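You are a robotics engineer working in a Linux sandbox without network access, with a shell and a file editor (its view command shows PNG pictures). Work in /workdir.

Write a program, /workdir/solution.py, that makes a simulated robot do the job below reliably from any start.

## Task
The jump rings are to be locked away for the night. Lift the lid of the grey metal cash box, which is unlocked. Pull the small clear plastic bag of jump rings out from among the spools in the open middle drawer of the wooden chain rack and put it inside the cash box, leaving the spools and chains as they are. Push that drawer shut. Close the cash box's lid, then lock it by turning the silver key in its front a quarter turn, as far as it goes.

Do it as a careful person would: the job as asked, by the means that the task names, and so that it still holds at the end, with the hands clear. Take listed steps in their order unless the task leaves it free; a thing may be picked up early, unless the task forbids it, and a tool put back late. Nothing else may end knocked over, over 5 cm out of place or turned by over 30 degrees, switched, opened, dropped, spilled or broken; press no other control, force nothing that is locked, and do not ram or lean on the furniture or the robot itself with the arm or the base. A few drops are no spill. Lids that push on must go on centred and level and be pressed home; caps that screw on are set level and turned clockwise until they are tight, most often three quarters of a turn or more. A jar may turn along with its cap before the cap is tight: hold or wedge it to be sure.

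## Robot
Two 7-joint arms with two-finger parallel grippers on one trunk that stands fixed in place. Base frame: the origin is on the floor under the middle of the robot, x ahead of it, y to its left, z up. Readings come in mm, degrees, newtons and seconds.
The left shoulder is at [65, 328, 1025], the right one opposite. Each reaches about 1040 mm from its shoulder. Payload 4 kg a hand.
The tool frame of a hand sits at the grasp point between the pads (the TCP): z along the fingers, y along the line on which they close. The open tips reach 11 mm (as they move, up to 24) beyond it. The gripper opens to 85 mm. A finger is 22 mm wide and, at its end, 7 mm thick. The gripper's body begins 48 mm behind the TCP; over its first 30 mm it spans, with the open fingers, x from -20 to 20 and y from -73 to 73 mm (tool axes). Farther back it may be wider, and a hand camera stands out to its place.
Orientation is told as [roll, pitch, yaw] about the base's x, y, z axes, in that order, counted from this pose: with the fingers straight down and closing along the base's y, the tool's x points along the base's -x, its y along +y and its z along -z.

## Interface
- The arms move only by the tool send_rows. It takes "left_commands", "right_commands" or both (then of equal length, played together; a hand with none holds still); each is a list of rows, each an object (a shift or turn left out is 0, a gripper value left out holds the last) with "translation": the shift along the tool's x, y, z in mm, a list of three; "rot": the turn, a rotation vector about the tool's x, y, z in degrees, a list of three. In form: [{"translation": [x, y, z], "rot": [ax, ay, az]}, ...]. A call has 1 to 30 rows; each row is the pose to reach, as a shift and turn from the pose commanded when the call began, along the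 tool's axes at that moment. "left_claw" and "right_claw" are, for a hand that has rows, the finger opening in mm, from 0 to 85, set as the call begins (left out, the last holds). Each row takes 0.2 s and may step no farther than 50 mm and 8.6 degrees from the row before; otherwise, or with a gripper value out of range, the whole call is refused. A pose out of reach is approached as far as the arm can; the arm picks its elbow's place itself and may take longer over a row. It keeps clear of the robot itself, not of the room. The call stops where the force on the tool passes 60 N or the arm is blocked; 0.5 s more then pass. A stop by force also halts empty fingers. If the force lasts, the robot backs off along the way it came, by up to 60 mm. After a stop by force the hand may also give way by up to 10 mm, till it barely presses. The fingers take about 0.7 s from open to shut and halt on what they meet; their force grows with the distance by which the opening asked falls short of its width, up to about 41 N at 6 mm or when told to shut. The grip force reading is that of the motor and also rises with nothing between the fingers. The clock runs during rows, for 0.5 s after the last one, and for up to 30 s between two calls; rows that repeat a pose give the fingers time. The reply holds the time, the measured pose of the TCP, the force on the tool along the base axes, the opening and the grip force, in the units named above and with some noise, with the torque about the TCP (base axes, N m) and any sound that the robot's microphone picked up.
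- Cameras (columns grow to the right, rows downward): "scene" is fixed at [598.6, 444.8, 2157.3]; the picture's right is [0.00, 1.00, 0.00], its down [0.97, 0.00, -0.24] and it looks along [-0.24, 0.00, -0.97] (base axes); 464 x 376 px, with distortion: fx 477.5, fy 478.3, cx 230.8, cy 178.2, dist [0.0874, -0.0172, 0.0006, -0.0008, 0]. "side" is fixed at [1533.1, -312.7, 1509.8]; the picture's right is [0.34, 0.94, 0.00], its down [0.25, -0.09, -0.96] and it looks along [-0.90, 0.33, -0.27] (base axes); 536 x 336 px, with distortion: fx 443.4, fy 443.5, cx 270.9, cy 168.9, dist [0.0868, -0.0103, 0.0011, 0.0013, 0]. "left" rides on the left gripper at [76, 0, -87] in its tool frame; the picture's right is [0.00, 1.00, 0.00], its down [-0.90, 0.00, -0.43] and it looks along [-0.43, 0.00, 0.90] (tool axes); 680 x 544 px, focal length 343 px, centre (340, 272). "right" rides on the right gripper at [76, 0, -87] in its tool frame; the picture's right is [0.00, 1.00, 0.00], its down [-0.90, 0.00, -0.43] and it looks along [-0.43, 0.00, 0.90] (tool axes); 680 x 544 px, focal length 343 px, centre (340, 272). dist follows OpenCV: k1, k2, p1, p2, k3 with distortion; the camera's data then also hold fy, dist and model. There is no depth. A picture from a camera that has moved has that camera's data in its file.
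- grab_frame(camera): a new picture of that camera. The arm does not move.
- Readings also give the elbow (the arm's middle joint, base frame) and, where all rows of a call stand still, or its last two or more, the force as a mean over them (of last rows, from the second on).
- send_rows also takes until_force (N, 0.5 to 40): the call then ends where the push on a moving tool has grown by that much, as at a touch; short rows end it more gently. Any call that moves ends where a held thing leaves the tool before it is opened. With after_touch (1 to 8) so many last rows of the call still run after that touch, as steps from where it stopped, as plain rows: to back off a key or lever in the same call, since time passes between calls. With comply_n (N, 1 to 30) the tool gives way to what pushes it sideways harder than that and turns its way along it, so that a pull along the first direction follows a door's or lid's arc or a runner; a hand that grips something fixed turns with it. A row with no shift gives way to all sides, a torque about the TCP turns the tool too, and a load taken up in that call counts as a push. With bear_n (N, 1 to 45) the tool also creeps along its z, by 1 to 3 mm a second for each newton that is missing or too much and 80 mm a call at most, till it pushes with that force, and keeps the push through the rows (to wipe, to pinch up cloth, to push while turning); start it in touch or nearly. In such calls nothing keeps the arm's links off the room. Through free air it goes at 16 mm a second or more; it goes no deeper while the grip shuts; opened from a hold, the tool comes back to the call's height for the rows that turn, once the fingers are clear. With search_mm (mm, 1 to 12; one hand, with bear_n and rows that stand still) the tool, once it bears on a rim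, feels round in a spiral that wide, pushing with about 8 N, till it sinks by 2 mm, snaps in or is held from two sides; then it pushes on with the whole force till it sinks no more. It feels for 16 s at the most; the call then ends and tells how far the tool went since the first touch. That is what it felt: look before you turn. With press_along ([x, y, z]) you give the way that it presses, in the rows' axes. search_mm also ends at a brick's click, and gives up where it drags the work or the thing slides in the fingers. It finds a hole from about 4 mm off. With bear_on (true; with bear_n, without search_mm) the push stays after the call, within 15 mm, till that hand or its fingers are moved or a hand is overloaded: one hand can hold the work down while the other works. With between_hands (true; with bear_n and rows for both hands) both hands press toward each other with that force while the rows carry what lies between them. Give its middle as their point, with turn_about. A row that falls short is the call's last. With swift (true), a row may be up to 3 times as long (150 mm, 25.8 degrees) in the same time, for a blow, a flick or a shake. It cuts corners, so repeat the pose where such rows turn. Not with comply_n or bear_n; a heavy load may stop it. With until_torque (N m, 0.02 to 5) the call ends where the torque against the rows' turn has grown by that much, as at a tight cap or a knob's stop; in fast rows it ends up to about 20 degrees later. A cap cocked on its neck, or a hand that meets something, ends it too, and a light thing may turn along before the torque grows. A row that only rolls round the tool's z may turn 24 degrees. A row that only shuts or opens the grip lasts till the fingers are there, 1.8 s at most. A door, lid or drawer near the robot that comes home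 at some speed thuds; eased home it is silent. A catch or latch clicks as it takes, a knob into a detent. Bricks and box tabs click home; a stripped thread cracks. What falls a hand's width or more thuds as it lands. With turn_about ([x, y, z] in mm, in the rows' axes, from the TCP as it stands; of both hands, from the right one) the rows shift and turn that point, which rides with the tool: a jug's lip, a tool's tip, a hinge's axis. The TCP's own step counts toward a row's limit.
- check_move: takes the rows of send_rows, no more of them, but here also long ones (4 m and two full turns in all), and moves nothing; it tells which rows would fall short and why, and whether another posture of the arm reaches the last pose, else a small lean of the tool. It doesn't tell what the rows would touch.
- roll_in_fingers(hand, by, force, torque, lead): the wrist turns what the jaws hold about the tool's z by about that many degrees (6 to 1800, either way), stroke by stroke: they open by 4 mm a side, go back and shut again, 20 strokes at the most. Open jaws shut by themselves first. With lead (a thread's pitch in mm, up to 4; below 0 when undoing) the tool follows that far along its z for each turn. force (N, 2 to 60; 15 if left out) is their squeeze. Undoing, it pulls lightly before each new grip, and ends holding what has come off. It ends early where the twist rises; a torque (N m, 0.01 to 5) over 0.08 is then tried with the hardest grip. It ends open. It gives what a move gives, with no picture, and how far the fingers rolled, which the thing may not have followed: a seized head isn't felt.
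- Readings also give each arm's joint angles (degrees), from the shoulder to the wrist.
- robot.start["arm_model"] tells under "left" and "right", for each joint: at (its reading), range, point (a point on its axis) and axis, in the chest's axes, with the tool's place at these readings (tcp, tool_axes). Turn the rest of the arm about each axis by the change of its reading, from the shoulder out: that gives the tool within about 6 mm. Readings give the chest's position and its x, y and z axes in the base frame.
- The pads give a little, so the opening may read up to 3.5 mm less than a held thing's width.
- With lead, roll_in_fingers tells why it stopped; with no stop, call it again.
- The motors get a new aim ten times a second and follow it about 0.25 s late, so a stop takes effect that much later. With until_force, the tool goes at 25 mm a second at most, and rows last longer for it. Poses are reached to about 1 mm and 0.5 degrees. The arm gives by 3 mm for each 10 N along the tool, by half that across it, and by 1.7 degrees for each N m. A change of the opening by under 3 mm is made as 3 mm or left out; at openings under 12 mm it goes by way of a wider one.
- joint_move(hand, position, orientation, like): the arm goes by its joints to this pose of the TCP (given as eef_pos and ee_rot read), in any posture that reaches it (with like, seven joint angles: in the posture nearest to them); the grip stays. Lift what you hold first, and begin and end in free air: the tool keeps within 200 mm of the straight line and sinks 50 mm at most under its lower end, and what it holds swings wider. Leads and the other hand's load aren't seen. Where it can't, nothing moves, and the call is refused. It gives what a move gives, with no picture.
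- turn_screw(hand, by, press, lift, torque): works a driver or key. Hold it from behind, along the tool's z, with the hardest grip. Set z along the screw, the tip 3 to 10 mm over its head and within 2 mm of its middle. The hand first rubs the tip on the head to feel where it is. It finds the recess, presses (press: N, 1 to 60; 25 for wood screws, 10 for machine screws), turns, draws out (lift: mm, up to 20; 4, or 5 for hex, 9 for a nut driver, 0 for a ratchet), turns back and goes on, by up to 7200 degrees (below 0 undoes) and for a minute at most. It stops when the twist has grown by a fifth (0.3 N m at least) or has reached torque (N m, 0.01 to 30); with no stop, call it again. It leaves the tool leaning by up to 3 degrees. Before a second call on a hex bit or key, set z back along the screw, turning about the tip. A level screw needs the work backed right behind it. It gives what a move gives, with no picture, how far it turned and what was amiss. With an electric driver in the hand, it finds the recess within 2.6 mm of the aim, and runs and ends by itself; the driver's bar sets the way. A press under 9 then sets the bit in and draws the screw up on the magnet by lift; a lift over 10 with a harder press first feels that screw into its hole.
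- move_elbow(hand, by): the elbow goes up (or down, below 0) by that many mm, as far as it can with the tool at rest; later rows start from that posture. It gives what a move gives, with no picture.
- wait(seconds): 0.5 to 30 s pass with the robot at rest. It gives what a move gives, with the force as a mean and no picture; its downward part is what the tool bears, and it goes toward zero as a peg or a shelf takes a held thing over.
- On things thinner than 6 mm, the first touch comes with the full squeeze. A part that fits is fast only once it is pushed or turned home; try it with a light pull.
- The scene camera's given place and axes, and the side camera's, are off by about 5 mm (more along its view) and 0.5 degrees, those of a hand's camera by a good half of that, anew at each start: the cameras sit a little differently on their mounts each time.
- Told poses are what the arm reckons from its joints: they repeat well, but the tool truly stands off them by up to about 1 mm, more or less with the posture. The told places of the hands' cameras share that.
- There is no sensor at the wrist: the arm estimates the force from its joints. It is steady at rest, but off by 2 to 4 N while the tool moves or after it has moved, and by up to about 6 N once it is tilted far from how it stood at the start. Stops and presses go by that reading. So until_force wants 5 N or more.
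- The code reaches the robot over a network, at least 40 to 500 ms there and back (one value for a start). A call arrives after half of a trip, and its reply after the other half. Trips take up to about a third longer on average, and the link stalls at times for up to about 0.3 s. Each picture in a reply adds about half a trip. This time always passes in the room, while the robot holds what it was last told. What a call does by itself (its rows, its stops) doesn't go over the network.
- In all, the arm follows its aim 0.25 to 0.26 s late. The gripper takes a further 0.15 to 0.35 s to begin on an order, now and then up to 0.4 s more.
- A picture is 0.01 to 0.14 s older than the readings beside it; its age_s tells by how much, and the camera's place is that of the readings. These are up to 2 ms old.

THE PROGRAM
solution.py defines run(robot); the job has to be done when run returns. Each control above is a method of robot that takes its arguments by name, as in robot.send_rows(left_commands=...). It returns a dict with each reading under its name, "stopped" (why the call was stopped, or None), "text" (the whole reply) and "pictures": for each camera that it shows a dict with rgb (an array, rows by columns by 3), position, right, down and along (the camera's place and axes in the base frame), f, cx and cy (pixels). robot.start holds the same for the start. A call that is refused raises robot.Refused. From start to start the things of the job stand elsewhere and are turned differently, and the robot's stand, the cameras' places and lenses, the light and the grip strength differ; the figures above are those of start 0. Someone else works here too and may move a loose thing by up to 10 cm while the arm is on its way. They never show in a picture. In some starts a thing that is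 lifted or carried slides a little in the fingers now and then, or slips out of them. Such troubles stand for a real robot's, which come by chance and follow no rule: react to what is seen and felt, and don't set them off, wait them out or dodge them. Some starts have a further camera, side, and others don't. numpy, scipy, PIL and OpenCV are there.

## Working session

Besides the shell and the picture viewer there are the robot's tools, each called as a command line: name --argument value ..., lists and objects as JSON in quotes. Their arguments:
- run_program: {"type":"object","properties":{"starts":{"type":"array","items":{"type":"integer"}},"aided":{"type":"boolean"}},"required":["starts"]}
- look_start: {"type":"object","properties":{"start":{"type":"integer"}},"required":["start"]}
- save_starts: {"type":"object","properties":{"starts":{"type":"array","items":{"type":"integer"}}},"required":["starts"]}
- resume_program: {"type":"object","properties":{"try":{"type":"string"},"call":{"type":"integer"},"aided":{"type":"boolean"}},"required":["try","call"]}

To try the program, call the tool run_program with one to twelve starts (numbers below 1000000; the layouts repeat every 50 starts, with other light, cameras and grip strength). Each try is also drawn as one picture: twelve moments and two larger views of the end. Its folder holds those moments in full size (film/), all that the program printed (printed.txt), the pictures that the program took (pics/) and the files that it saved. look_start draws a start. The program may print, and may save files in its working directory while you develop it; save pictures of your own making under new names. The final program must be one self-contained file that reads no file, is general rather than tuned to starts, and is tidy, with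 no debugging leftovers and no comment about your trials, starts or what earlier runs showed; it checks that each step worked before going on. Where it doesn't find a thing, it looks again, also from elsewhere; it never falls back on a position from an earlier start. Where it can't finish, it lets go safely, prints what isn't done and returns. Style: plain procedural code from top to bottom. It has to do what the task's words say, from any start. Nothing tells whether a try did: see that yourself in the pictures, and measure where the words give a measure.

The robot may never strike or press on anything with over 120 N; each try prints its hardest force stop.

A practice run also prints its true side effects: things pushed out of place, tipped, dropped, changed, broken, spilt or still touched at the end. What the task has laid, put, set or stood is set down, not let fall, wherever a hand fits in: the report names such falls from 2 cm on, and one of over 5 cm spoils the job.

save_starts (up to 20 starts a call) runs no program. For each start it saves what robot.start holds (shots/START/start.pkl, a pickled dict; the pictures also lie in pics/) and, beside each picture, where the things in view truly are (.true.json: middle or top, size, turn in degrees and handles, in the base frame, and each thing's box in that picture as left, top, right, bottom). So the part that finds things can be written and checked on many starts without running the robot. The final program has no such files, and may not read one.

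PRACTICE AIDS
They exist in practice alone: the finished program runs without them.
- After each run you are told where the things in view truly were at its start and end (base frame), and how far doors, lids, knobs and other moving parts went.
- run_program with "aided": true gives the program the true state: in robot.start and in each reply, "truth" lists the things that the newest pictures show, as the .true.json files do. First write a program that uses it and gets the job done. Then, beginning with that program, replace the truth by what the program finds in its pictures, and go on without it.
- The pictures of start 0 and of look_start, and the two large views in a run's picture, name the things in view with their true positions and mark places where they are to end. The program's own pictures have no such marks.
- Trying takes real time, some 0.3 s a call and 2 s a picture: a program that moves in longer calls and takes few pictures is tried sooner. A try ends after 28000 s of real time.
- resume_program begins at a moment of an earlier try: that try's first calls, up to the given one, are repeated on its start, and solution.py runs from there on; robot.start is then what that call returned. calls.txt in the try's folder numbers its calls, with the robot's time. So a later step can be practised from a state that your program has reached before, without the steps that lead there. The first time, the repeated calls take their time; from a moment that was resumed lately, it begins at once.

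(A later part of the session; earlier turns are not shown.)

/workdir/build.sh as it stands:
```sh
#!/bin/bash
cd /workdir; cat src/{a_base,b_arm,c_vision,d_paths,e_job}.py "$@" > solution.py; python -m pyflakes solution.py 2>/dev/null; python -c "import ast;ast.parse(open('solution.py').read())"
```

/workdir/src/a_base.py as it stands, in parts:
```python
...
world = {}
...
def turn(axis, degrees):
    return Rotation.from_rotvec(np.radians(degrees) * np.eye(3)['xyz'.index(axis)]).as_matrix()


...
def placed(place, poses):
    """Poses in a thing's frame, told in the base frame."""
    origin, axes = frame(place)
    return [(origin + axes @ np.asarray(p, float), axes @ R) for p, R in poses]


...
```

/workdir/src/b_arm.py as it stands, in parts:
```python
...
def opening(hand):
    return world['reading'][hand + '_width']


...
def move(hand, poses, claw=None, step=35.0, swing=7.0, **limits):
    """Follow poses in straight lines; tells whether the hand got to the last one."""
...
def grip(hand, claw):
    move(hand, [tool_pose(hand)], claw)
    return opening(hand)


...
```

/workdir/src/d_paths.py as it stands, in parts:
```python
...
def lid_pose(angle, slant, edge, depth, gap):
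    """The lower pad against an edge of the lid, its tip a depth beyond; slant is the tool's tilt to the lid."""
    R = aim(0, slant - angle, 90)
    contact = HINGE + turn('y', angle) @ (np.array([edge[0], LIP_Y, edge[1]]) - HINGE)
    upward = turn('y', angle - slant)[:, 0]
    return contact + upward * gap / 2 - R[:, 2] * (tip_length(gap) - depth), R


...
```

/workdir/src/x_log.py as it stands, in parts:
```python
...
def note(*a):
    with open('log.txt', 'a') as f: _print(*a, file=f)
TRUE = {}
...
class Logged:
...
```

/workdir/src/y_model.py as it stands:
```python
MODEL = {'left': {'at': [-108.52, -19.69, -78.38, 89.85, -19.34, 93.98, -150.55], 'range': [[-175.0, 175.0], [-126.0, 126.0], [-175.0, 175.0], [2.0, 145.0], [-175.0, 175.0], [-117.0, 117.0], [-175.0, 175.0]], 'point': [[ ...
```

```bash
cd /workdir && sed -n 64,66p runs/022_start232/calls.txt; cat > src/z_test.py <<'E'

def run(robot):
    robot = Logged(robot)
    world.update(robot=robot, reading=robot.start, model=MODEL, busy='right')
    hand = 'right'; slant = 170
    def tr():
        robot.grab_frame(camera=hand); return TRUE['box'].copy()
    def along(angles, slants, edge, depths, gap, n):
        return placed(world['box'], [lid_pose(a, s, edge, d, gap) for a, s, d in zip(*(np.linspace(*e, n) for e in (angles, slants, depths)))])
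    for ez, bias, claw, end, last in [(3, 0, 14, 147, 65), (3, 2.5, 12, 147, 65), (3, 2.5, 14, 147, 65), (3, 0, 15, 147, 65), (-3, 2.5, 14, 147, 65), (-3, 0, 15, 147, 65), (3, 0, 14, 155, 75), (3, 0, 12, 147, 65)]:
        t0 = tr(); world['box'] = t0 + np.r_[turn('z', t0[3]) @ (3, -1.5, ez), 0, 0, 0]
        edge = (4 + bias, 55)
        move(hand, along((105, 105), (slant, slant), edge, (-28, 15), 16, 2), step=10); f0 = np.array(world['reading'][hand + '_contact_force'])
        w = grip(hand, claw); g = world['reading'][hand + '_grasp_force']; f1 = np.array(world['reading'][hand + '_contact_force'])
        arc = along((105, last), (slant, end), edge, (15, 15), 16, 15)
        move(hand, arc); t1 = tr(); f2 = np.array(world['reading'][hand + '_contact_force'])
        note('RESULT', ez, bias, claw, end, last, 'w', w, g, opening(hand), world['reading'][hand + '_grasp_force'], 'dF', f1 - f0, f2, 'drag', np.r_[((t1 - t0)[:3] @ turn('z', t0[3]))[:2], t1[3] - t0[3]], 'lid', t1[4])
        move(hand, arc[::-1]); grip(hand, 34)
        move(hand, along((105, 105), (slant, slant), edge, (15, -28), 16, 2), step=10)
E
./build.sh src/x_log.py src/y_model.py src/z_test.py
```

```text
64 266.0 s send_rows
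65 266.4 s grab_frame
66 275.2 s send_rows
```

resume_program --try "022_start232" --call 65 --aided true

```text
start 232: the program ran to its end; ended at 387 s after 64 calls; force stops 0; side effects: none; picture: runs/023_start232/film.png
truly, at the start (base frame, mm): cash box lid middle [654.0, -176.0, 1016.0], turned to -0.0 degrees (shut 0.0, open 105.0); small bag of jump rings middle [610.0, 450.0, 1111.0], turned 31.0 degrees; middle chain drawer middle [571.0, 409.0, 1106.0], slid to 125.0 (shut 0.0, open 125.0); cash box key middle [567.0, -152.0, 969.0], turned to 90.0 degrees (shut 0.0, open 90.0); blue enamel chain middle [529.0, 325.0, 1124.0]; green enamel chain middle [530.0, 404.0, 1126.0]; right looped gold chain middle [532.0, 344.0, 1064.0]; gold figaro chain middle [530.0, 423.0, 1125.0]; garnet bead chain middle [529.0, 246.0, 1124.0]; gold cable chain middle [530.0, 483.0, 1126.0]; red enamel chain spool middle [596.0, 352.0, 1109.0], turned -90.0 degrees; garnet bead chain spool middle [595.0, 279.0, 1102.0], turned -90.0 degrees; green enamel chain spool middle [596.0, 421.0, 1102.0], turned -90.0 degrees; gold rolo chain spool middle [595.0, 457.0, 1102.0], turned -90.0 degrees; tagged empty spool middle [628.0, 332.0, 1102.0], turned -90.0 degrees; empty spool middle [628.0, 366.0, 1102.0], turned -90.0 degrees
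truly, at the end (base frame, mm): cash box lid middle [771.0, -203.0, 1075.0], turned to 105.0 degrees (shut 0.0, open 105.0); small bag of jump rings middle [662.0, -213.0, 943.0], turned -8.0 degrees; cash box top [650.0, -175.0, 943.0], turned -102.0 degrees; middle chain drawer middle [696.0, 409.0, 1106.0], slid to 0.0 (shut 0.0, open 125.0); cash box key middle [555.0, -152.0, 969.0], turned to 90.0 degrees (shut 0.0, open 90.0); spare gold rope chain spool middle [800.0, -280.0, 962.0], turned -90.0 degrees; welding stylus middle [738.0, -345.0, 948.0], turned -90.0 degrees; cash box middle [643.0, -174.0, 966.0], turned -102.0 degrees; stylus lead middle [936.0, -343.0, 943.0]; copper earth plate middle [739.0, -490.0, 946.0], turned -90.0 degrees; welder power key middle [919.0, -457.0, 994.0], slid to -0.0 (shut 0.0, open 2.0); gift box lid middle [1000.0, -200.0, 968.0], turned -90.0 degrees; earth lead middle [852.0, -493.0, 946.0]; gift box middle [1000.0, -200.0, 957.0], turned -90.0 degrees; weld energy dial middle [910.0, -535.0, 981.0], turned to 0.0 degrees (shut 0.0, open 90.0); pulse arc welder middle [982.0, -500.0, 1007.0], turned -90.0 degrees
truly, parts that move: cash box lid turns from 0 (shut) to 105 (open) degrees: -0 at the start, -0 to 105 on the way, 105 at the end; middle chain drawer slides from 0 (shut) to 125 (open) mm: 125 at the start, -0 to 125 on the way, 0 at the end; cash box key turns from 0 (shut) to 90 (open) degrees: 90 at the start, 90 to 90 on the way, 90 at the end; weld energy dial turns from 0 (shut) to 90 (open) degrees: 0 at the start, 0 to 0 on the way, 0 at the end; top chain drawer slides from 0 (shut) to 125 (open) mm: 0 at the start, 0 to 0 on the way, 0 at the end; welder power key slides from 0 (shut) to 2 (open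) mm: -0 at the start, -0 to -0 on the way, -0 at the end
```

```bash
cd /workdir && grep -h RESULT $(ls -d runs/*_start232 | tail -1)/log.txt
```

```text
RESULT 3 0 14 147 65 w 15.1 4.2 16.3 8.9 dF [-2.   1.3 -0.4] [3.6 2.1 6.4] drag [-11.8   7.8  -3.3] lid 71.4
RESULT 3 2.5 12 147 65 w 15.1 11.1 16.3 16.9 dF [ 3.  -1.1  2.6] [-0.6  1.   7.7] drag [0. 0. 0.] lid 66.8
RESULT 3 2.5 14 147 65 w 15.1 4.6 16.3 10.0 dF [0.3 0.6 0.3] [-0.1  0.6  8.6] drag [0. 0. 0.] lid 66.2
RESULT 3 0 15 147 65 w 15.1 2.0 15.1 0.0 dF [-2.8  1.5 -1.9] [3.8 1.3 0.6] drag [ 1.2 -0.8  0.4] lid 105.0
RESULT -3 2.5 14 147 65 w 15.1 3.4 17.2 12.5 dF [2.3 0.6 3.7] [ 1.4  3.  12.9] drag [0. 0. 0.] lid 62.9
RESULT -3 0 15 147 65 w 16.0 3.6 18.4 11.4 dF [ 2.2 -0.5  4.1] [ 1.3 -0.1  9.1] drag [-1.  -0.2  0. ] lid 61.5
RESULT 3 0 14 155 75 w 15.1 4.4 15.6 6.2 dF [-1.4  2.5 -6.8] [ 2.5 -1.4 -2.4] drag [-18.8  12.6  -4.8] lid 84.2
RESULT 3 0 12 147 65 w 15.1 11.5 16.3 15.4 dF [ 0.2 -0.1  1.9] [2.4 1.4 6.9] drag [-16.1   9.   -4.1] lid 72.9
```

```bash
cd /workdir; ls; ls runs; wc -l src/*.py; cat src/a_base.py src/b_arm.py
```

```text
bagcrop.py
build.sh
crop.py
dev.py
dev2.py
drag.py
e1.py
e2.py
e3.py
ed.py
ev.py
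fallback_014.py
geo.py
grid.py
ident.py
kin.py
lib0.py
lib1.py
model0.py
mont.py
o1.txt
o2.txt
pics
runs
shots
simcarry.py
simplan.py
simunfold.py
solution.py
src
src_aided
start0
stats.py
t1.py
t2.py
t3.py
t4.py
t5.py
tab.py
tbag.py
tbag2.py
tbag3.py
tbox0.py
tbox1.py
tcal.py
tcal2.py
tglob.py
tglobr.py
tin.py
tloc.py
tmpv.py
track0.py
track1.py
tres.py
truth.py
twide.py
v
004_start1
005_start1
006_start1
007_start1
008_start12
008_start14
008_start22
008_start39
008_start46
008_start47
009_start100
009_start107
009_start108
009_start112
009_start113
009_start121
009_start125
009_start133
009_start136
009_start139
009_start142
009_start147
010_start100
011_start151
011_start162
011_start196
012_start152
012_start153
012_start154
012_start158
012_start162
012_start164
012_start186
012_start189
013_start152
014_start200
014_start201
014_start202
014_start203
014_start205
014_start206
015_start154
015_start207
015_start208
015_start209
015_start210
015_start211
015_start212
015_start213
015_start214
015_start215
015_start216
015_start217
016_start208
017_start212
017_start218
017_start219
017_start220
017_start221
017_start222
017_start223
017_start224
017_start236
017_start239
017_start241
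017_start246
022_start225
022_start226
022_start227
022_start228
022_start229
022_start230
022_start231
022_start232
022_start233
022_start234
022_start246
022_start300
023_start232
   71 src/a_base.py
  202 src/b_arm.py
  240 src/c_vision.py
  119 src/d_paths.py
  308 src/e_job.py
   59 src/x_log.py
    2 src/y_model.py
   26 src/y_truth.py
   19 src/z_test.py
 1046 total
"""Lock the bag of jump rings away in the cash box.

Lengths are in mm and angles in degrees. A pose is a pair (position, rotation matrix).
Box frame: on the table under the key, x into the box, y to the left.
Rack frame: on the table under the open drawer, x into the rack, y to the left.
"""
import itertools

import cv2
import numpy as np
from scipy.spatial.transform import Rotation

HANDS = ('left', 'right')
DOWN = np.diag([-1.0, 1.0, -1.0])
TABLE = 940.0
PARK = np.array([0.0, -35.0, 0.0, 65.0, 0.0, 95.0, 0.0])

HINGE = np.array([169.0, 0.0, 54.0])
LID_OPEN = 105.0
LIP_Y = -60.0
LIP_EDGE = (-9.0, 57.0)
RIM_EDGE = (4.0, 55.0)
KEY_HEAD = np.array([-23.0, 0.0, 30.0])
DRAWER_TRAVEL = 125.0
DRAWER_FLOOR = 140.0
BAG_WIDTH, BAG_HEIGHT = 42.0, 63.0
BLURS = np.array([1.0, 1.6, 2.6, 4.2, 7.0, 11.0, 18.0])

world = {}


class GiveUp(Exception):
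    """A step can't be finished."""


# ---------------------------------------------------------------- geometry

def turn(axis, degrees):
    return Rotation.from_rotvec(np.radians(degrees) * np.eye(3)['xyz'.index(axis)]).as_matrix()


def aim(heading, tilt, roll=0.0):
    """Tool axes that point down, tilted forward along the heading, with the camera on top at roll 0."""
    return turn('z', heading) @ turn('y', -tilt) @ turn('z', 180) @ DOWN @ turn('z', roll)


def tip_length(opening):
    """How far the finger tips reach beyond the TCP."""
    return 24 + 57.15 * (np.sqrt(1 - (opening / 114.3 - 0.103) ** 2) - 0.9947)


def frame(place):
    """The pose of a thing at (x, y, z, yaw, ...)."""
    return np.array(place[:3], float), turn('z', place[3])


def placed(place, poses):
    """Poses in a thing's frame, told in the base frame."""
    origin, axes = frame(place)
    return [(origin + axes @ np.asarray(p, float), axes @ R) for p, R in poses]


def subdivide(start, poses, step, swing):
    """Poses along the way, at most a step and a swing apart."""
    out = []
    for (p, R), (q, Q) in zip([start] + poses, poses):
        spin = Rotation.from_matrix(R.T @ Q).as_rotvec()
        n = int(np.ceil(max(1, np.linalg.norm(q - p) / step, np.degrees(np.linalg.norm(spin)) / swing)))
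        out += [(p + (q - p) * k, R @ Rotation.from_rotvec(spin * k).as_matrix()) for k in np.arange(1, n + 1) / n]
    return out


# ---------------------------------------------------------------- the arms

def tool_pose(hand, reading=None):
    reading = reading or world['reading']
    R = Rotation.from_euler('xyz', reading[hand + '_ee_rot'], degrees=True).as_matrix() @ DOWN
    return np.array(reading[hand + '_eef_pos'], float), R


def joints(hand):
    return np.array(world['reading'][hand + '_joint angles'], float)


def opening(hand):
    return world['reading'][hand + '_width']


def forward(hand, q):
    """Joint points, joint axes, TCP and tool axes for a stack of postures."""
    model = world['model'][hand]
    R = np.tile(np.eye(3), (len(q), 1, 1))
    shift = np.tile(np.array(world['reading']['chest position'], float), (len(q), 1))
    points, axes = [], []
    for i, (point, axis) in enumerate(zip(np.array(model['point']), np.array(model['axis']))):
        points.append(R @ point + shift)
        axes.append(R @ axis)
        R = R @ Rotation.from_rotvec(np.outer(np.radians(q[:, i] - model['at'][i]), axis)).as_matrix()
        shift = points[-1] - R @ point
    return np.stack(points, 1), np.stack(axes, 1), R @ model['tcp'] + shift, R @ np.array(model['tool_axes']).T


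def shoulder_of(hand):
    return forward(hand, PARK[None])[0][0, 1]


def solve(hand, q, pose, rounds):
    """Move a stack of postures to a pose with the least joint motion; also gives how far each falls short."""
    low, high = np.array(world['model'][hand]['range']).T
    for _ in range(rounds):
        points, axes, p, R = forward(hand, q)
        error = np.hstack([pose[0] - p, 300 * Rotation.from_matrix(pose[1] @ R.transpose(0, 2, 1)).as_rotvec()])
        J = np.concatenate([np.cross(axes, p[:, None] - points), 300 * axes], 2)
        step = (J @ np.linalg.solve(J.transpose(0, 2, 1) @ J + 25 * np.eye(6), error[..., None]))[..., 0]
        step /= np.maximum(1, np.abs(step).max(1, keepdims=True) / 0.4)
        q = np.clip(q + np.degrees(step), low, high)
    return q, np.linalg.norm(error, axis=1)


def arm_balls(hand, q, fingers):
    """Balls (centres, radii) that cover the arm from above the shoulder on."""
    points, _, p, R = forward(hand, q)
    shoulder, elbow, wrist = points[:, 1], points[:, 3], points[:, 5]
    links = [shoulder + (elbow - shoulder) * k for k in (0.35, 0.55, 0.8, 1)]
    links += [elbow + (wrist - elbow) * k for k in (0.25, 0.5, 0.75, 1)]
    tool = [(0, 0, -260, 50), (0, 0, -210, 46), (0, 0, -160, 46), (0, 0, -115, 38),
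            (80, 0, -97, 28), (58, 0, -185, 32), (-50, 0, -125, 20)]
    if fingers:
        tool += [(0, 45, -55, 30), (0, -45, -55, 30), (0, 30, -5, 25), (0, -30, -5, 25), (0, 0, 10, 20)]
        tool += [(*corner, 10) for corner in world.get('held', ())]
    tool = np.array(tool, float)
    centres = np.concatenate([np.stack(links, 1), p[:, None] + tool[:, :3] @ R.transpose(0, 2, 1)], 1)
    return centres, np.r_[np.full(len(links), 55.0), tool[:, 3]]


def blocks(moving):
    """What the arms must keep off, as (pose, low corner, high corner), but for the part that is being moved."""
    base = (np.zeros(3), np.eye(3))
    out = [(base, (-2000, -2000, 0), (2000, 2000, TABLE - 15)), (base, (-70, -45, 0), (60, 45, 1620)),
           (base, (-70, -75, 1480), (110, 75, 1620))]
    if 'rack' in world:
        rack = frame(world['rack'])
        shut = DRAWER_TRAVEL - world['rack'][4] * (moving != 'drawer')
        out += [(rack, (75, -205, 0), (330, 205, 250)), (rack, (100, -205, 250), (330, 205, 395)),
                (rack, (20, -205, 0), (75, 205, 110)), (rack, (shut - 60, -187, 105), (110, 187, 185)),
                (rack, (shut - 35, -187, 185), (shut - 19, 187, 230)),
                (rack, (shut - 50, 170, 185), (shut - 10, 187, 240)),
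                (rack, (shut - 50, -187, 185), (shut - 10, -170, 240)),
                (rack, (30, 205, 0), (330, 480, 480)), (rack, (-2000, 480, 0), (330, 2000, 2000)),
                (rack, (380, -2000, 0), (2000, 2000, 2000))]
    if 'box' in world:
        box = frame(world['box'])
        out += [(box, (0, -125, 0), (4, 125, 54)), (box, (165, -125, 0), (169, 125, 54)),
                (box, (0, -125, 0), (169, -121, 54)), (box, (0, 121, 0), (169, 125, 54))]
        if moving != 'lid':
            hinge, = placed(world['box'], [(HINGE, turn('y', world['box'][4]))])
            out.append((hinge, (-178, -125, 0), (0, 125, 29)))
    return out


def clearance(hand, q, fingers=False, moving=None):
    """The least distance from the arm to the room and to the other arm, for each posture."""
    centres, radii = arm_balls(hand, q, fingers)
    other = HANDS[hand == 'left']
    others, other_radii = arm_balls(other, PARK[None], True)
    gaps = [(np.linalg.norm(centres[:, :, None] - others[0], axis=3) - other_radii).min(2) - 25]
    for (origin, axes), low, high in blocks(moving):
        local = (centres - origin) @ axes
        gaps.append(np.linalg.norm(local - np.clip(local, low, high), axis=2))
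    return (np.min(gaps, 0) - radii).min(1)


def rate(hand, path, moving=None, onward=False):
    """The best posture in which to begin a path, or onward the present one, and its cost."""
    low, high = np.array(world['model'][hand]['range']).T
    dx, dy, _ = path[0][0] - 200 * path[0][1][:, 2] - shoulder_of(hand)
    upright = np.array([np.degrees(np.arctan2(dy, dx)) * (1 if hand == 'right' else -1), 10, 0, 90, 0, 45, 0])
    scatter = np.random.default_rng(0).uniform(-1, 1, (40, 7)) * (70, 45, 70, 35, 80, 70, 110)
    seeds = joints(hand)[None] if onward else upright + scatter * np.linspace(0, 1.3, 40)[:, None]
    first, short = solve(hand, np.clip(seeds, low, high), path[0], 22)
    track = [first]
    for pose in subdivide(path[0], path[1:], 45, 14):
        q, miss = solve(hand, track[-1], pose, 3)
        track.append(q)
        short = np.maximum(short, miss)
    track = np.array(track)
    room = clearance(hand, track.reshape(-1, 7), moving=moving).reshape(track.shape[:2]).min(0)
    slack = np.minimum(track - low, high - track).min(0)
    cost = 50 * short + 60 * (np.maximum(0, 1 - slack / (40, 30, 40, 20, 40, 20, 40)) ** 2).sum(1)
    cost += np.maximum(0, 35 - room) ** 2 / 15 + 400 * (room < 0)
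    cost += np.abs(first - upright)[:, [0, 2, 4]] @ (0.05, 0.1, 0.04)
    cost += np.abs(np.diff(track, axis=0)).max((0, 2), initial=0) / 3
    return first[cost.argmin()], cost.min()


def plan(path_of, options, hands=HANDS, moving=None, onward=False):
    """Choose the hand, option and posture that suit a path best. Options are (extra cost, arguments)."""
    best = (400, None)
    for extra, option in sorted(options, key=lambda o: o[0]):
        for hand in hands:
            if extra < best[0]:
                q, cost = rate(hand, path_of(*option), moving, onward)
                cost += 8 * (hand != world.get('busy', hand))
                if cost + extra < best[0]:
                    best = (cost + extra, (hand, option, q))
    if best[1] is None:
        raise GiveUp('it is out of reach')
    return best[1]


def travel(hand, goal):
    """Go through free air to a posture, by the clearest of many routes; tells whether it came to no stop."""
    start = joints(hand)
    detours = np.random.default_rng(0).uniform(-1, 1, (80, 7)) * (20, 30, 20, 30, 15, 35, 0) - (0, 15, 0, 0, 0, 0, 0)
    vias = (start + goal) / 2 + detours * np.linspace(0, 1.3, 80)[:, None]
    vias = np.clip(vias, *(np.array(world['model'][hand]['range']) + (5, -5)).T)
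    lines = np.concatenate([np.linspace(start, vias, 12), np.linspace(vias, goal, 12)])
    room = np.minimum(clearance(hand, lines.reshape(-1, 7), fingers=True).reshape(24, -1), 50)
    choice = np.argmax(room.min(0) + room.mean(0) - np.linspace(0, 8, 80) - 5 * (np.arange(80) > 0))
    route = [start, vias[choice], goal] if choice else [start, goal]
    return all(np.abs(b - a).max() < 2 or joint_leg(hand, a, b, 3) for a, b in zip(route, route[1:]))


def joint_leg(hand, a, b, splits):
    """One straight move in joint space, in halves where the robot refuses it whole."""
    robot = world['robot']
    _, _, p, R = forward(hand, b[None])
    angles = Rotation.from_matrix(R[0] @ DOWN).as_euler('xyz', degrees=True)
    try:
        world['reading'] = robot.joint_move(hand=hand, position=p[0].tolist(), orientation=angles.tolist(),
                                            like=b.tolist())
    except robot.Refused:
        if not splits:
            raise GiveUp('the arm finds no way')
        return joint_leg(hand, a, (a + b) / 2, splits - 1) and joint_leg(hand, (a + b) / 2, b, splits - 1)
    return not world['reading']['stopped']


def move(hand, poses, claw=None, step=35.0, swing=7.0, **limits):
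    """Follow poses in straight lines; tells whether the hand got to the last one."""
    way = subdivide(tool_pose(hand), poses, step, swing)
    while way:
        p, R = tool_pose(hand)
        rows = [{'translation': (R.T @ (q - p)).tolist(),
                 'rot': Rotation.from_matrix(R.T @ Q).as_rotvec(degrees=True).tolist()} for q, Q in way[:30]]
        order = {hand + '_commands': rows, **limits}
        if claw is not None:
            order[hand + '_claw'], claw = claw, None
        world['reading'] = world['robot'].send_rows(**order)
        done = len(rows)
        if world['reading']['stopped']:
            if 'held' in world or 'left the tool' not in world['reading']['text']:
                return False
            done = 1 + int(np.argmin([np.linalg.norm(q - tool_pose(hand)[0]) for q, _ in way[:30]]))
        way = subdivide(tool_pose(hand), way[done:], 45, 8.4)
    return np.linalg.norm(tool_pose(hand)[0] - poses[-1][0]) < 15


def grip(hand, claw):
    move(hand, [tool_pose(hand)], claw)
    return opening(hand)


def stand_by(path_of, options, hands=HANDS, moving=None):
    """Bring the hand that suits a path best to the path's first pose, with the other arm parked."""
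    hand, option, posture = plan(path_of, options, hands, moving)
    if world.get('busy', hand) != hand and not travel(world['busy'], PARK):
        raise GiveUp('an arm was stopped on its way')
    world['busy'] = hand
    if not travel(hand, posture) and 'held' not in world:
        raise GiveUp('an arm was stopped on its way')
    return hand, option
```

```bash
cd /workdir; cat src/c_vision.py
```

```text
# ---------------------------------------------------------------- matching outlines in pictures

def as_view(reading, camera, masked=True):
    """A picture without distortion, its camera, and its edges as doubled-angle fields at several blurs."""
    picture = reading['pictures'][camera]
    lens = np.array([[picture['f'], 0, picture['cx']], [0, picture.get('fy', picture['f']), picture['cy']], [0, 0, 1]])
    rgb = np.ascontiguousarray(picture['rgb'])
    eye, axes = np.array(picture['position'], float), np.array([picture[k] for k in ('right', 'down', 'along')])
    clear = np.ones(rgb.shape[:2], np.uint8)
    if 'dist' in picture:
        rgb, clear = (cv2.undistort(image, lens, np.array(picture['dist'])) for image in (rgb, clear))
    if camera in HANDS and masked:
        p, R = tool_pose(camera, reading)
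        eye += R @ world['mount'][camera]
        v, u = np.indices(clear.shape)
        rays = np.dstack([u, v, clear]) @ np.linalg.inv(lens).T @ axes @ R
        start = (eye - p) @ R
        hits = start + rays * ((12 - start[0]) / np.minimum(rays[..., :1], -1e-3))
        gap = reading[camera + '_width']
        aside, back = np.abs(hits[..., 1]) - gap / 2, tip_length(gap) + 1 - hits[..., 2]
        clear[(back > 0) & (aside > -gap / 7 - 1) & (aside < 12 + 2.5 * np.maximum(0, back - 22)) | (back > 58)] = 0
    clear = cv2.erode(clear, np.ones((7, 7)), borderValue=0)
    tone = cv2.GaussianBlur(np.sqrt(rgb * np.float32(255)), (0, 0), 1.0)
    dx, dy = cv2.Sobel(tone, -1, 1, 0), cv2.Sobel(tone, -1, 0, 1)
    thin = cv2.Canny(dx.astype(np.int16), dy.astype(np.int16), 6, 12, L2gradient=True) > 0
    doubled = np.dstack([(dy * dy - dx * dx).mean(2), -2 * (dx * dy).mean(2)])
    size = np.linalg.norm(doubled, axis=2) + 1e-3
    field = doubled * (thin * clear / (size + 16 * np.sqrt(size)))[..., None]
    fields = [np.dstack([cv2.GaussianBlur(field, (0, 0), blur) * blur * 2.5, clear]).astype(np.float32)
              for blur in BLURS]
    busy = cv2.GaussianBlur(np.sqrt(size), (0, 0), 2) / tone.mean(2).clip(30)
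    warmth = np.log((tone[..., 0] + 5) / (tone[..., 2] + 5))
    grey = np.clip(1.5 - busy / 0.12, 0, 1) * np.clip(1.5 - warmth / 0.06, 0, 1) * clear
    return {'rgb': rgb, 'eye': eye, 'rays': lens @ axes, 'f': picture['f'], 'fields': fields, 'grey': grey}


def grab(camera):
    """The present readings, with a new picture."""
    return {**world['reading'], 'pictures': world['robot'].grab_frame(camera=camera)['pictures']}


def pixels(view, points):
    """Where points lie in a picture, and how far in front of its camera."""
    seen = (points - view['eye']) @ view['rays'].T
    return seen[..., :2] / np.maximum(seen[..., 2:], 1), seen[..., 2:]


def read(image, spots):
    """An image's values at a stack of rows of pixels; nought outside it."""
    return cv2.remap(image, spots.astype(np.float32), None, cv2.INTER_LINEAR)


def lines(segments, spacing):
    """Points along edges (from, to, the normals of the two faces that meet there), with direction and normals."""
    rows = []
    for a, b, *normals in np.array(segments, float):
        n = max(1, round(np.linalg.norm(b - a) / spacing))
        rows += [(a + (b - a) * (i + 0.5) / n, (b - a) / np.linalg.norm(b - a), *normals) for i in range(n)]
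    return np.array(rows, np.float32)


def cuboid(low, high, faces):
    """The edges round the named faces of a cuboid; capitals stand for the high sides."""
    out = []
    for (i, j), m, n in itertools.product(((1, 2), (0, 2), (0, 1)), (0, 1), (0, 1)):
        normals = [np.eye(3)[k] * (2 * side - 1) for k, side in ((i, m), (j, n)) if ('xyz', 'XYZ')[side][k] in faces]
        if normals:
            a, b = np.array(low, float), np.array(high, float)
            a[i] = b[i] = (low, high)[m][i]
            a[j] = b[j] = (low, high)[n][j]
            out.append((a, b, normals[0], normals[-1]))
    return out


def match(view, parts, blur):
    """For stacked poses of parts (outline, origins, axes): how much of the outline meets edges, how much is in view."""
    met = shown = 0
    for outline, origins, axes in parts:
        rays = (view['rays'] @ axes).transpose(0, 2, 1).astype(np.float32)
        offsets = outline[:, 0] - ((view['eye'] - origins)[:, None] @ axes).astype(np.float32)
        seen, along = offsets @ rays, outline[:, 1] @ rays
        depth = np.maximum(seen[..., 2:], 1)
        spots = seen[..., :2] / depth
        du, dv = np.moveaxis(along[..., :2] - spots * along[..., 2:], 2, 0)
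        level = np.abs(np.log(BLURS * np.median(depth[::50]) / blur / view['f'])).argmin()
        cos, sin, clear = np.moveaxis(read(view['fields'][level], spots), 2, 0)
        facing = np.minimum(*(np.einsum('hnk,nk->hn', offsets, outline[:, k]) for k in (2, 3))) < 0
        agreement = (cos * (du * du - dv * dv) + 2 * sin * du * dv) / (du * du + dv * dv + 1e-6)
        met += (np.clip(agreement, -0.3, 0.8) * facing).sum(1)
        shown += (clear * facing).sum(1)
    return met, shown


def search(score, guess, spread, units, blur, count=2000):
    """The values within a spread that score best, from coarse to fine; units are the changes that move things 1 mm."""
    random = np.random.default_rng(0)
    tries = guess + spread * random.uniform(-1, 1, (count, len(guess)))
    tries[0] = guess
    while True:
        marks = np.concatenate([score(batch, blur) for batch in np.array_split(tries, len(tries) // 4000 + 1)])
        best = tries[np.argsort(-marks)[:max(25, len(tries) // 40)]]
        if blur < 0.2:
            return best[:5].mean(0)
        blur *= 0.7
        tries = np.repeat(best, 16, 0)
        tries = np.vstack([best, tries + 0.8 * blur * np.array(units) * random.standard_normal(tries.shape)])
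        tries = np.clip(tries, guess - spread, guess + spread)


def calibrate(hand, readings):
    """How far a hand's camera truly sits from its told place, by the grey backs of the open pads."""
    views = [(as_view(reading, hand, masked=False), tool_pose(hand, reading)) for reading in readings]
    backs = lines([edge for y in (-49.5, 44.5) for edge in cuboid((0, y, -25.7), (11, y + 5, 8.4), 'X')], 1.5)

    def score(shifts, blur):
        return sum(match(view, [(backs, p - shifts @ R.T, np.tile(R, (len(shifts), 1, 1)))], blur)[0]
                   for view, (p, R) in views)
    return search(score, np.zeros(3), np.array([9, 9, 12]), (1, 1, 1), 0.8, 12000)


# ---------------------------------------------------------------- the cash box

def turns(axis, degrees):
    return Rotation.from_rotvec(np.outer(degrees, np.eye(3)['xyz'.index(axis)]), degrees=True).as_matrix()


def box_parts(values, spacing):
    """The outlines of body, lid and key for a stack of (x, y, z, yaw, lid angle, key angle)."""
    shut = np.median(values[:, 4]) < 10
    body = cuboid((1, -124.5, 0.5), (169.5, 124.5, 53.5), 'xXyY' if shut else 'xyYZ')
    lid = cuboid((-168, -124.5, 1.5), (0, 124.5, 28), 'xXyYZ' if shut else 'xyYzZ')
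    lid += cuboid((-177.5, -88, 3), (-168, -32, 8), 'xz')
    if not shut:
        body += cuboid((4, -121.5, 0), (166.5, 121.5, 53.5), 'Z') + cuboid((166.5, -121.5, 3.5), (169, 121.5, 53.5), 'x')
        lid += cuboid((-165, -121.5, 1.5), (-3, 121.5, 25), 'z')
    key = cuboid((-9.5, -10.3, -1.5), (9.5, 10.3, 1.5), 'zZ')
    origins, axes = values[:, :3], turns('z', values[:, 3])
    return [(lines(body, spacing), origins, axes),
            (lines(lid, spacing), origins + axes @ HINGE, axes @ turns('y', values[:, 4])),
            (lines(key, spacing / 2), origins + axes @ KEY_HEAD, axes @ turns('x', 90 - values[:, 5]))]


def fit(views, parts_of, guess, spread, blur, count=2000, weigh=None):
    """The place of a thing that suits some views best, and the share of its outline in view that meets edges."""
    def score(values, blur):
        parts = parts_of(values, np.clip(3 * blur, 6, 40))
        return sum(match(view, parts, blur)[0] * (weigh(view, values) if weigh else 1) for view in views)
    values = search(score, np.array(guess, float), np.array(spread), (1, 1, 1, 0.45, 0.4, 3)[:len(guess)], blur, count)
    met, shown = np.sum([match(view, parts_of(values[None], 4), 1.0) for view in views], 0)[:, 0]
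    return values, met / max(shown, 100)


def greyness(view, values, points):
    """How plain and grey a picture is at points of a thing, for a stack of places."""
    spots, _ = pixels(view, values[:, None, :3] + np.array(points) @ turns('z', values[:, 3]).transpose(0, 2, 1))
    return read(view['grey'], spots).mean(1)


def grey_lid(view, values):
    return greyness(view, values, [(x, y, 82) for x in (30, 85, 140) for y in (-90, -30, 30, 90)])


# ---------------------------------------------------------------- the chain rack

def board(profile, near, far):
    """The edges of a pair of side boards, whose profile (x, z) runs clockwise, between two distances from the middle."""
    out = []
    for (x, z), (u, w) in zip(profile, profile[1:]):
        for y, outward in ((near, -1), (far, 1), (-near, 1), (-far, -1)):
            out.append(((x, y, z), (u, y, w), (z - w, 0, u - x), (0, outward, 0)))
    return out


def rails(places):
    """Edges that run across the rack at (x, z)."""
    return [((x, -170, z), (x, 170, z), (-1, 0, 0), (0, 0, 1)) for x, z in places]


def rack_parts(values, spacing):
    """The outlines of the rack and its middle drawer for a stack of (x, y, z, yaw, how far the drawer is out)."""
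    rack = board([(25, 0), (116, 350), (208, 380), (286, 352), (286, 0)], 200, 209)
    rack += board([(95, 260), (120, 366)], 175, 187) + rails([(111, 268), (136, 357)])
    drawer = board([(-64, 140), (-39, 242), (-5, 242)], 175, 187) + board([(0, 189), (95, 189)], 175, 187)
    drawer += rails([(-49.5, 144), (-28.5, 230.5), (-19, 229.5)])
    origins, axes = values[:, :3], turns('z', values[:, 3])
    return [(lines(rack, 2 * spacing), origins, axes),
            (lines(drawer, 1.5 * spacing), origins + axes[..., 0] * (DRAWER_TRAVEL - values[:, 4:]), axes)]


# ---------------------------------------------------------------- the bag

def slivers(view, distance):
    """What is under 7 mm wide and bluer than the wood round it, at several blurs."""
    tone = cv2.GaussianBlur(view['rgb'].astype(np.float32), (0, 0), 0.6)
    cool = np.log((tone[..., 2] + 12) / (tone[..., 0] + 12))
    size = 2 * round(3.5 * view['f'] / distance) + 1
    thin = cv2.morphologyEx(cool, cv2.MORPH_TOPHAT, cv2.getStructuringElement(cv2.MORPH_ELLIPSE, (size, size)))
    thin = np.clip((thin - 0.04) / 0.14, 0, 1) * view['fields'][0][..., 2]
    return [cv2.GaussianBlur(thin, (0, 0), blur) for blur in BLURS]


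def fit_bag(views, place, spread, count):
    """The middle of the upright bag's top edge and its yaw, near a place, and how clearly it shows (0 to 1)."""
    origin, axes = frame(place)
    distance = np.linalg.norm(views[0]['eye'] - origin)
    images = [slivers(view, distance) for view in views]
    points = np.array([(x, 0, -z) for z in (1, 9, 17) for x in np.linspace(-19.5, 19.5, 12)]
                      + [(x, 0, -1) for x in np.linspace(22.5, 37, 6)])

    def score(values, blur):
        spots = origin + (values[:, None, :3] + points @ turns('z', values[:, 3]).transpose(0, 2, 1)) @ axes.T
        level = np.abs(np.log(BLURS * distance / blur / views[0]['f'])).argmin()
        seen = np.array([read(image[level], pixels(view, spots)[0]) for view, image in zip(views, images)])
        thirds, beyond = seen[..., :36].reshape(len(views), -1, 3, 3, 4).mean(4), seen[..., 36:].mean(2)
        marks = 0.25 * thirds[:, :, 0].mean(2) + 0.45 * thirds.mean((2, 3)) + 0.3 * thirds.mean(2).min(2) - beyond / 2
        return np.sort(marks, 0)[-2:].mean(0)
    values = search(score, np.zeros(4), np.array(spread), (1, 1, 1, 2.5), 2.5, count)
    return np.r_[origin + axes @ values[:3], place[3] + values[3]], score(values[None], 0.5)[0]


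def from_above(view, place, low, high):
    """A level rectangle of a thing at 1 mm a pixel: its points in the base frame, their colours, and which show."""
    origin, axes = frame(place)
    points = origin + np.mgrid[low[0]:high[0], low[1]:high[1], low[2]:low[2] + 1][..., 0].transpose(1, 2, 0) @ axes.T
    spots, _ = pixels(view, points)
    return points, read(view['rgb'], spots), read(view['fields'][0], spots)[..., 2] > 0.5


def pale_area(view):
    """The area (square mm) of the largest pale patch on that part of the box's floor that its walls leave in view."""
    origin, axes = frame(world['box'])
    points, rgb, clear = from_above(view, world['box'], (6, -119, 4), (165, 119))
    rim = (points + (view['eye'] - points) * 50 / (view['eye'][2] - points[..., 2:]) - origin) @ axes
    clear &= (rim[..., 0] > 9) & (np.abs(rim[..., 1]) < 117)
    light = cv2.GaussianBlur(np.log(rgb[..., 0].astype(np.float32) + 10), (0, 0), 1.5)
    pale = cv2.morphologyEx(light * clear, cv2.MORPH_TOPHAT, np.ones((55, 55))) > 0.18
    pale = cv2.morphologyEx(pale.astype(np.uint8), cv2.MORPH_OPEN, np.ones((13, 13)))
    return cv2.connectedComponentsWithStats(pale)[2][1:, cv2.CC_STAT_AREA].max(initial=0)
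```

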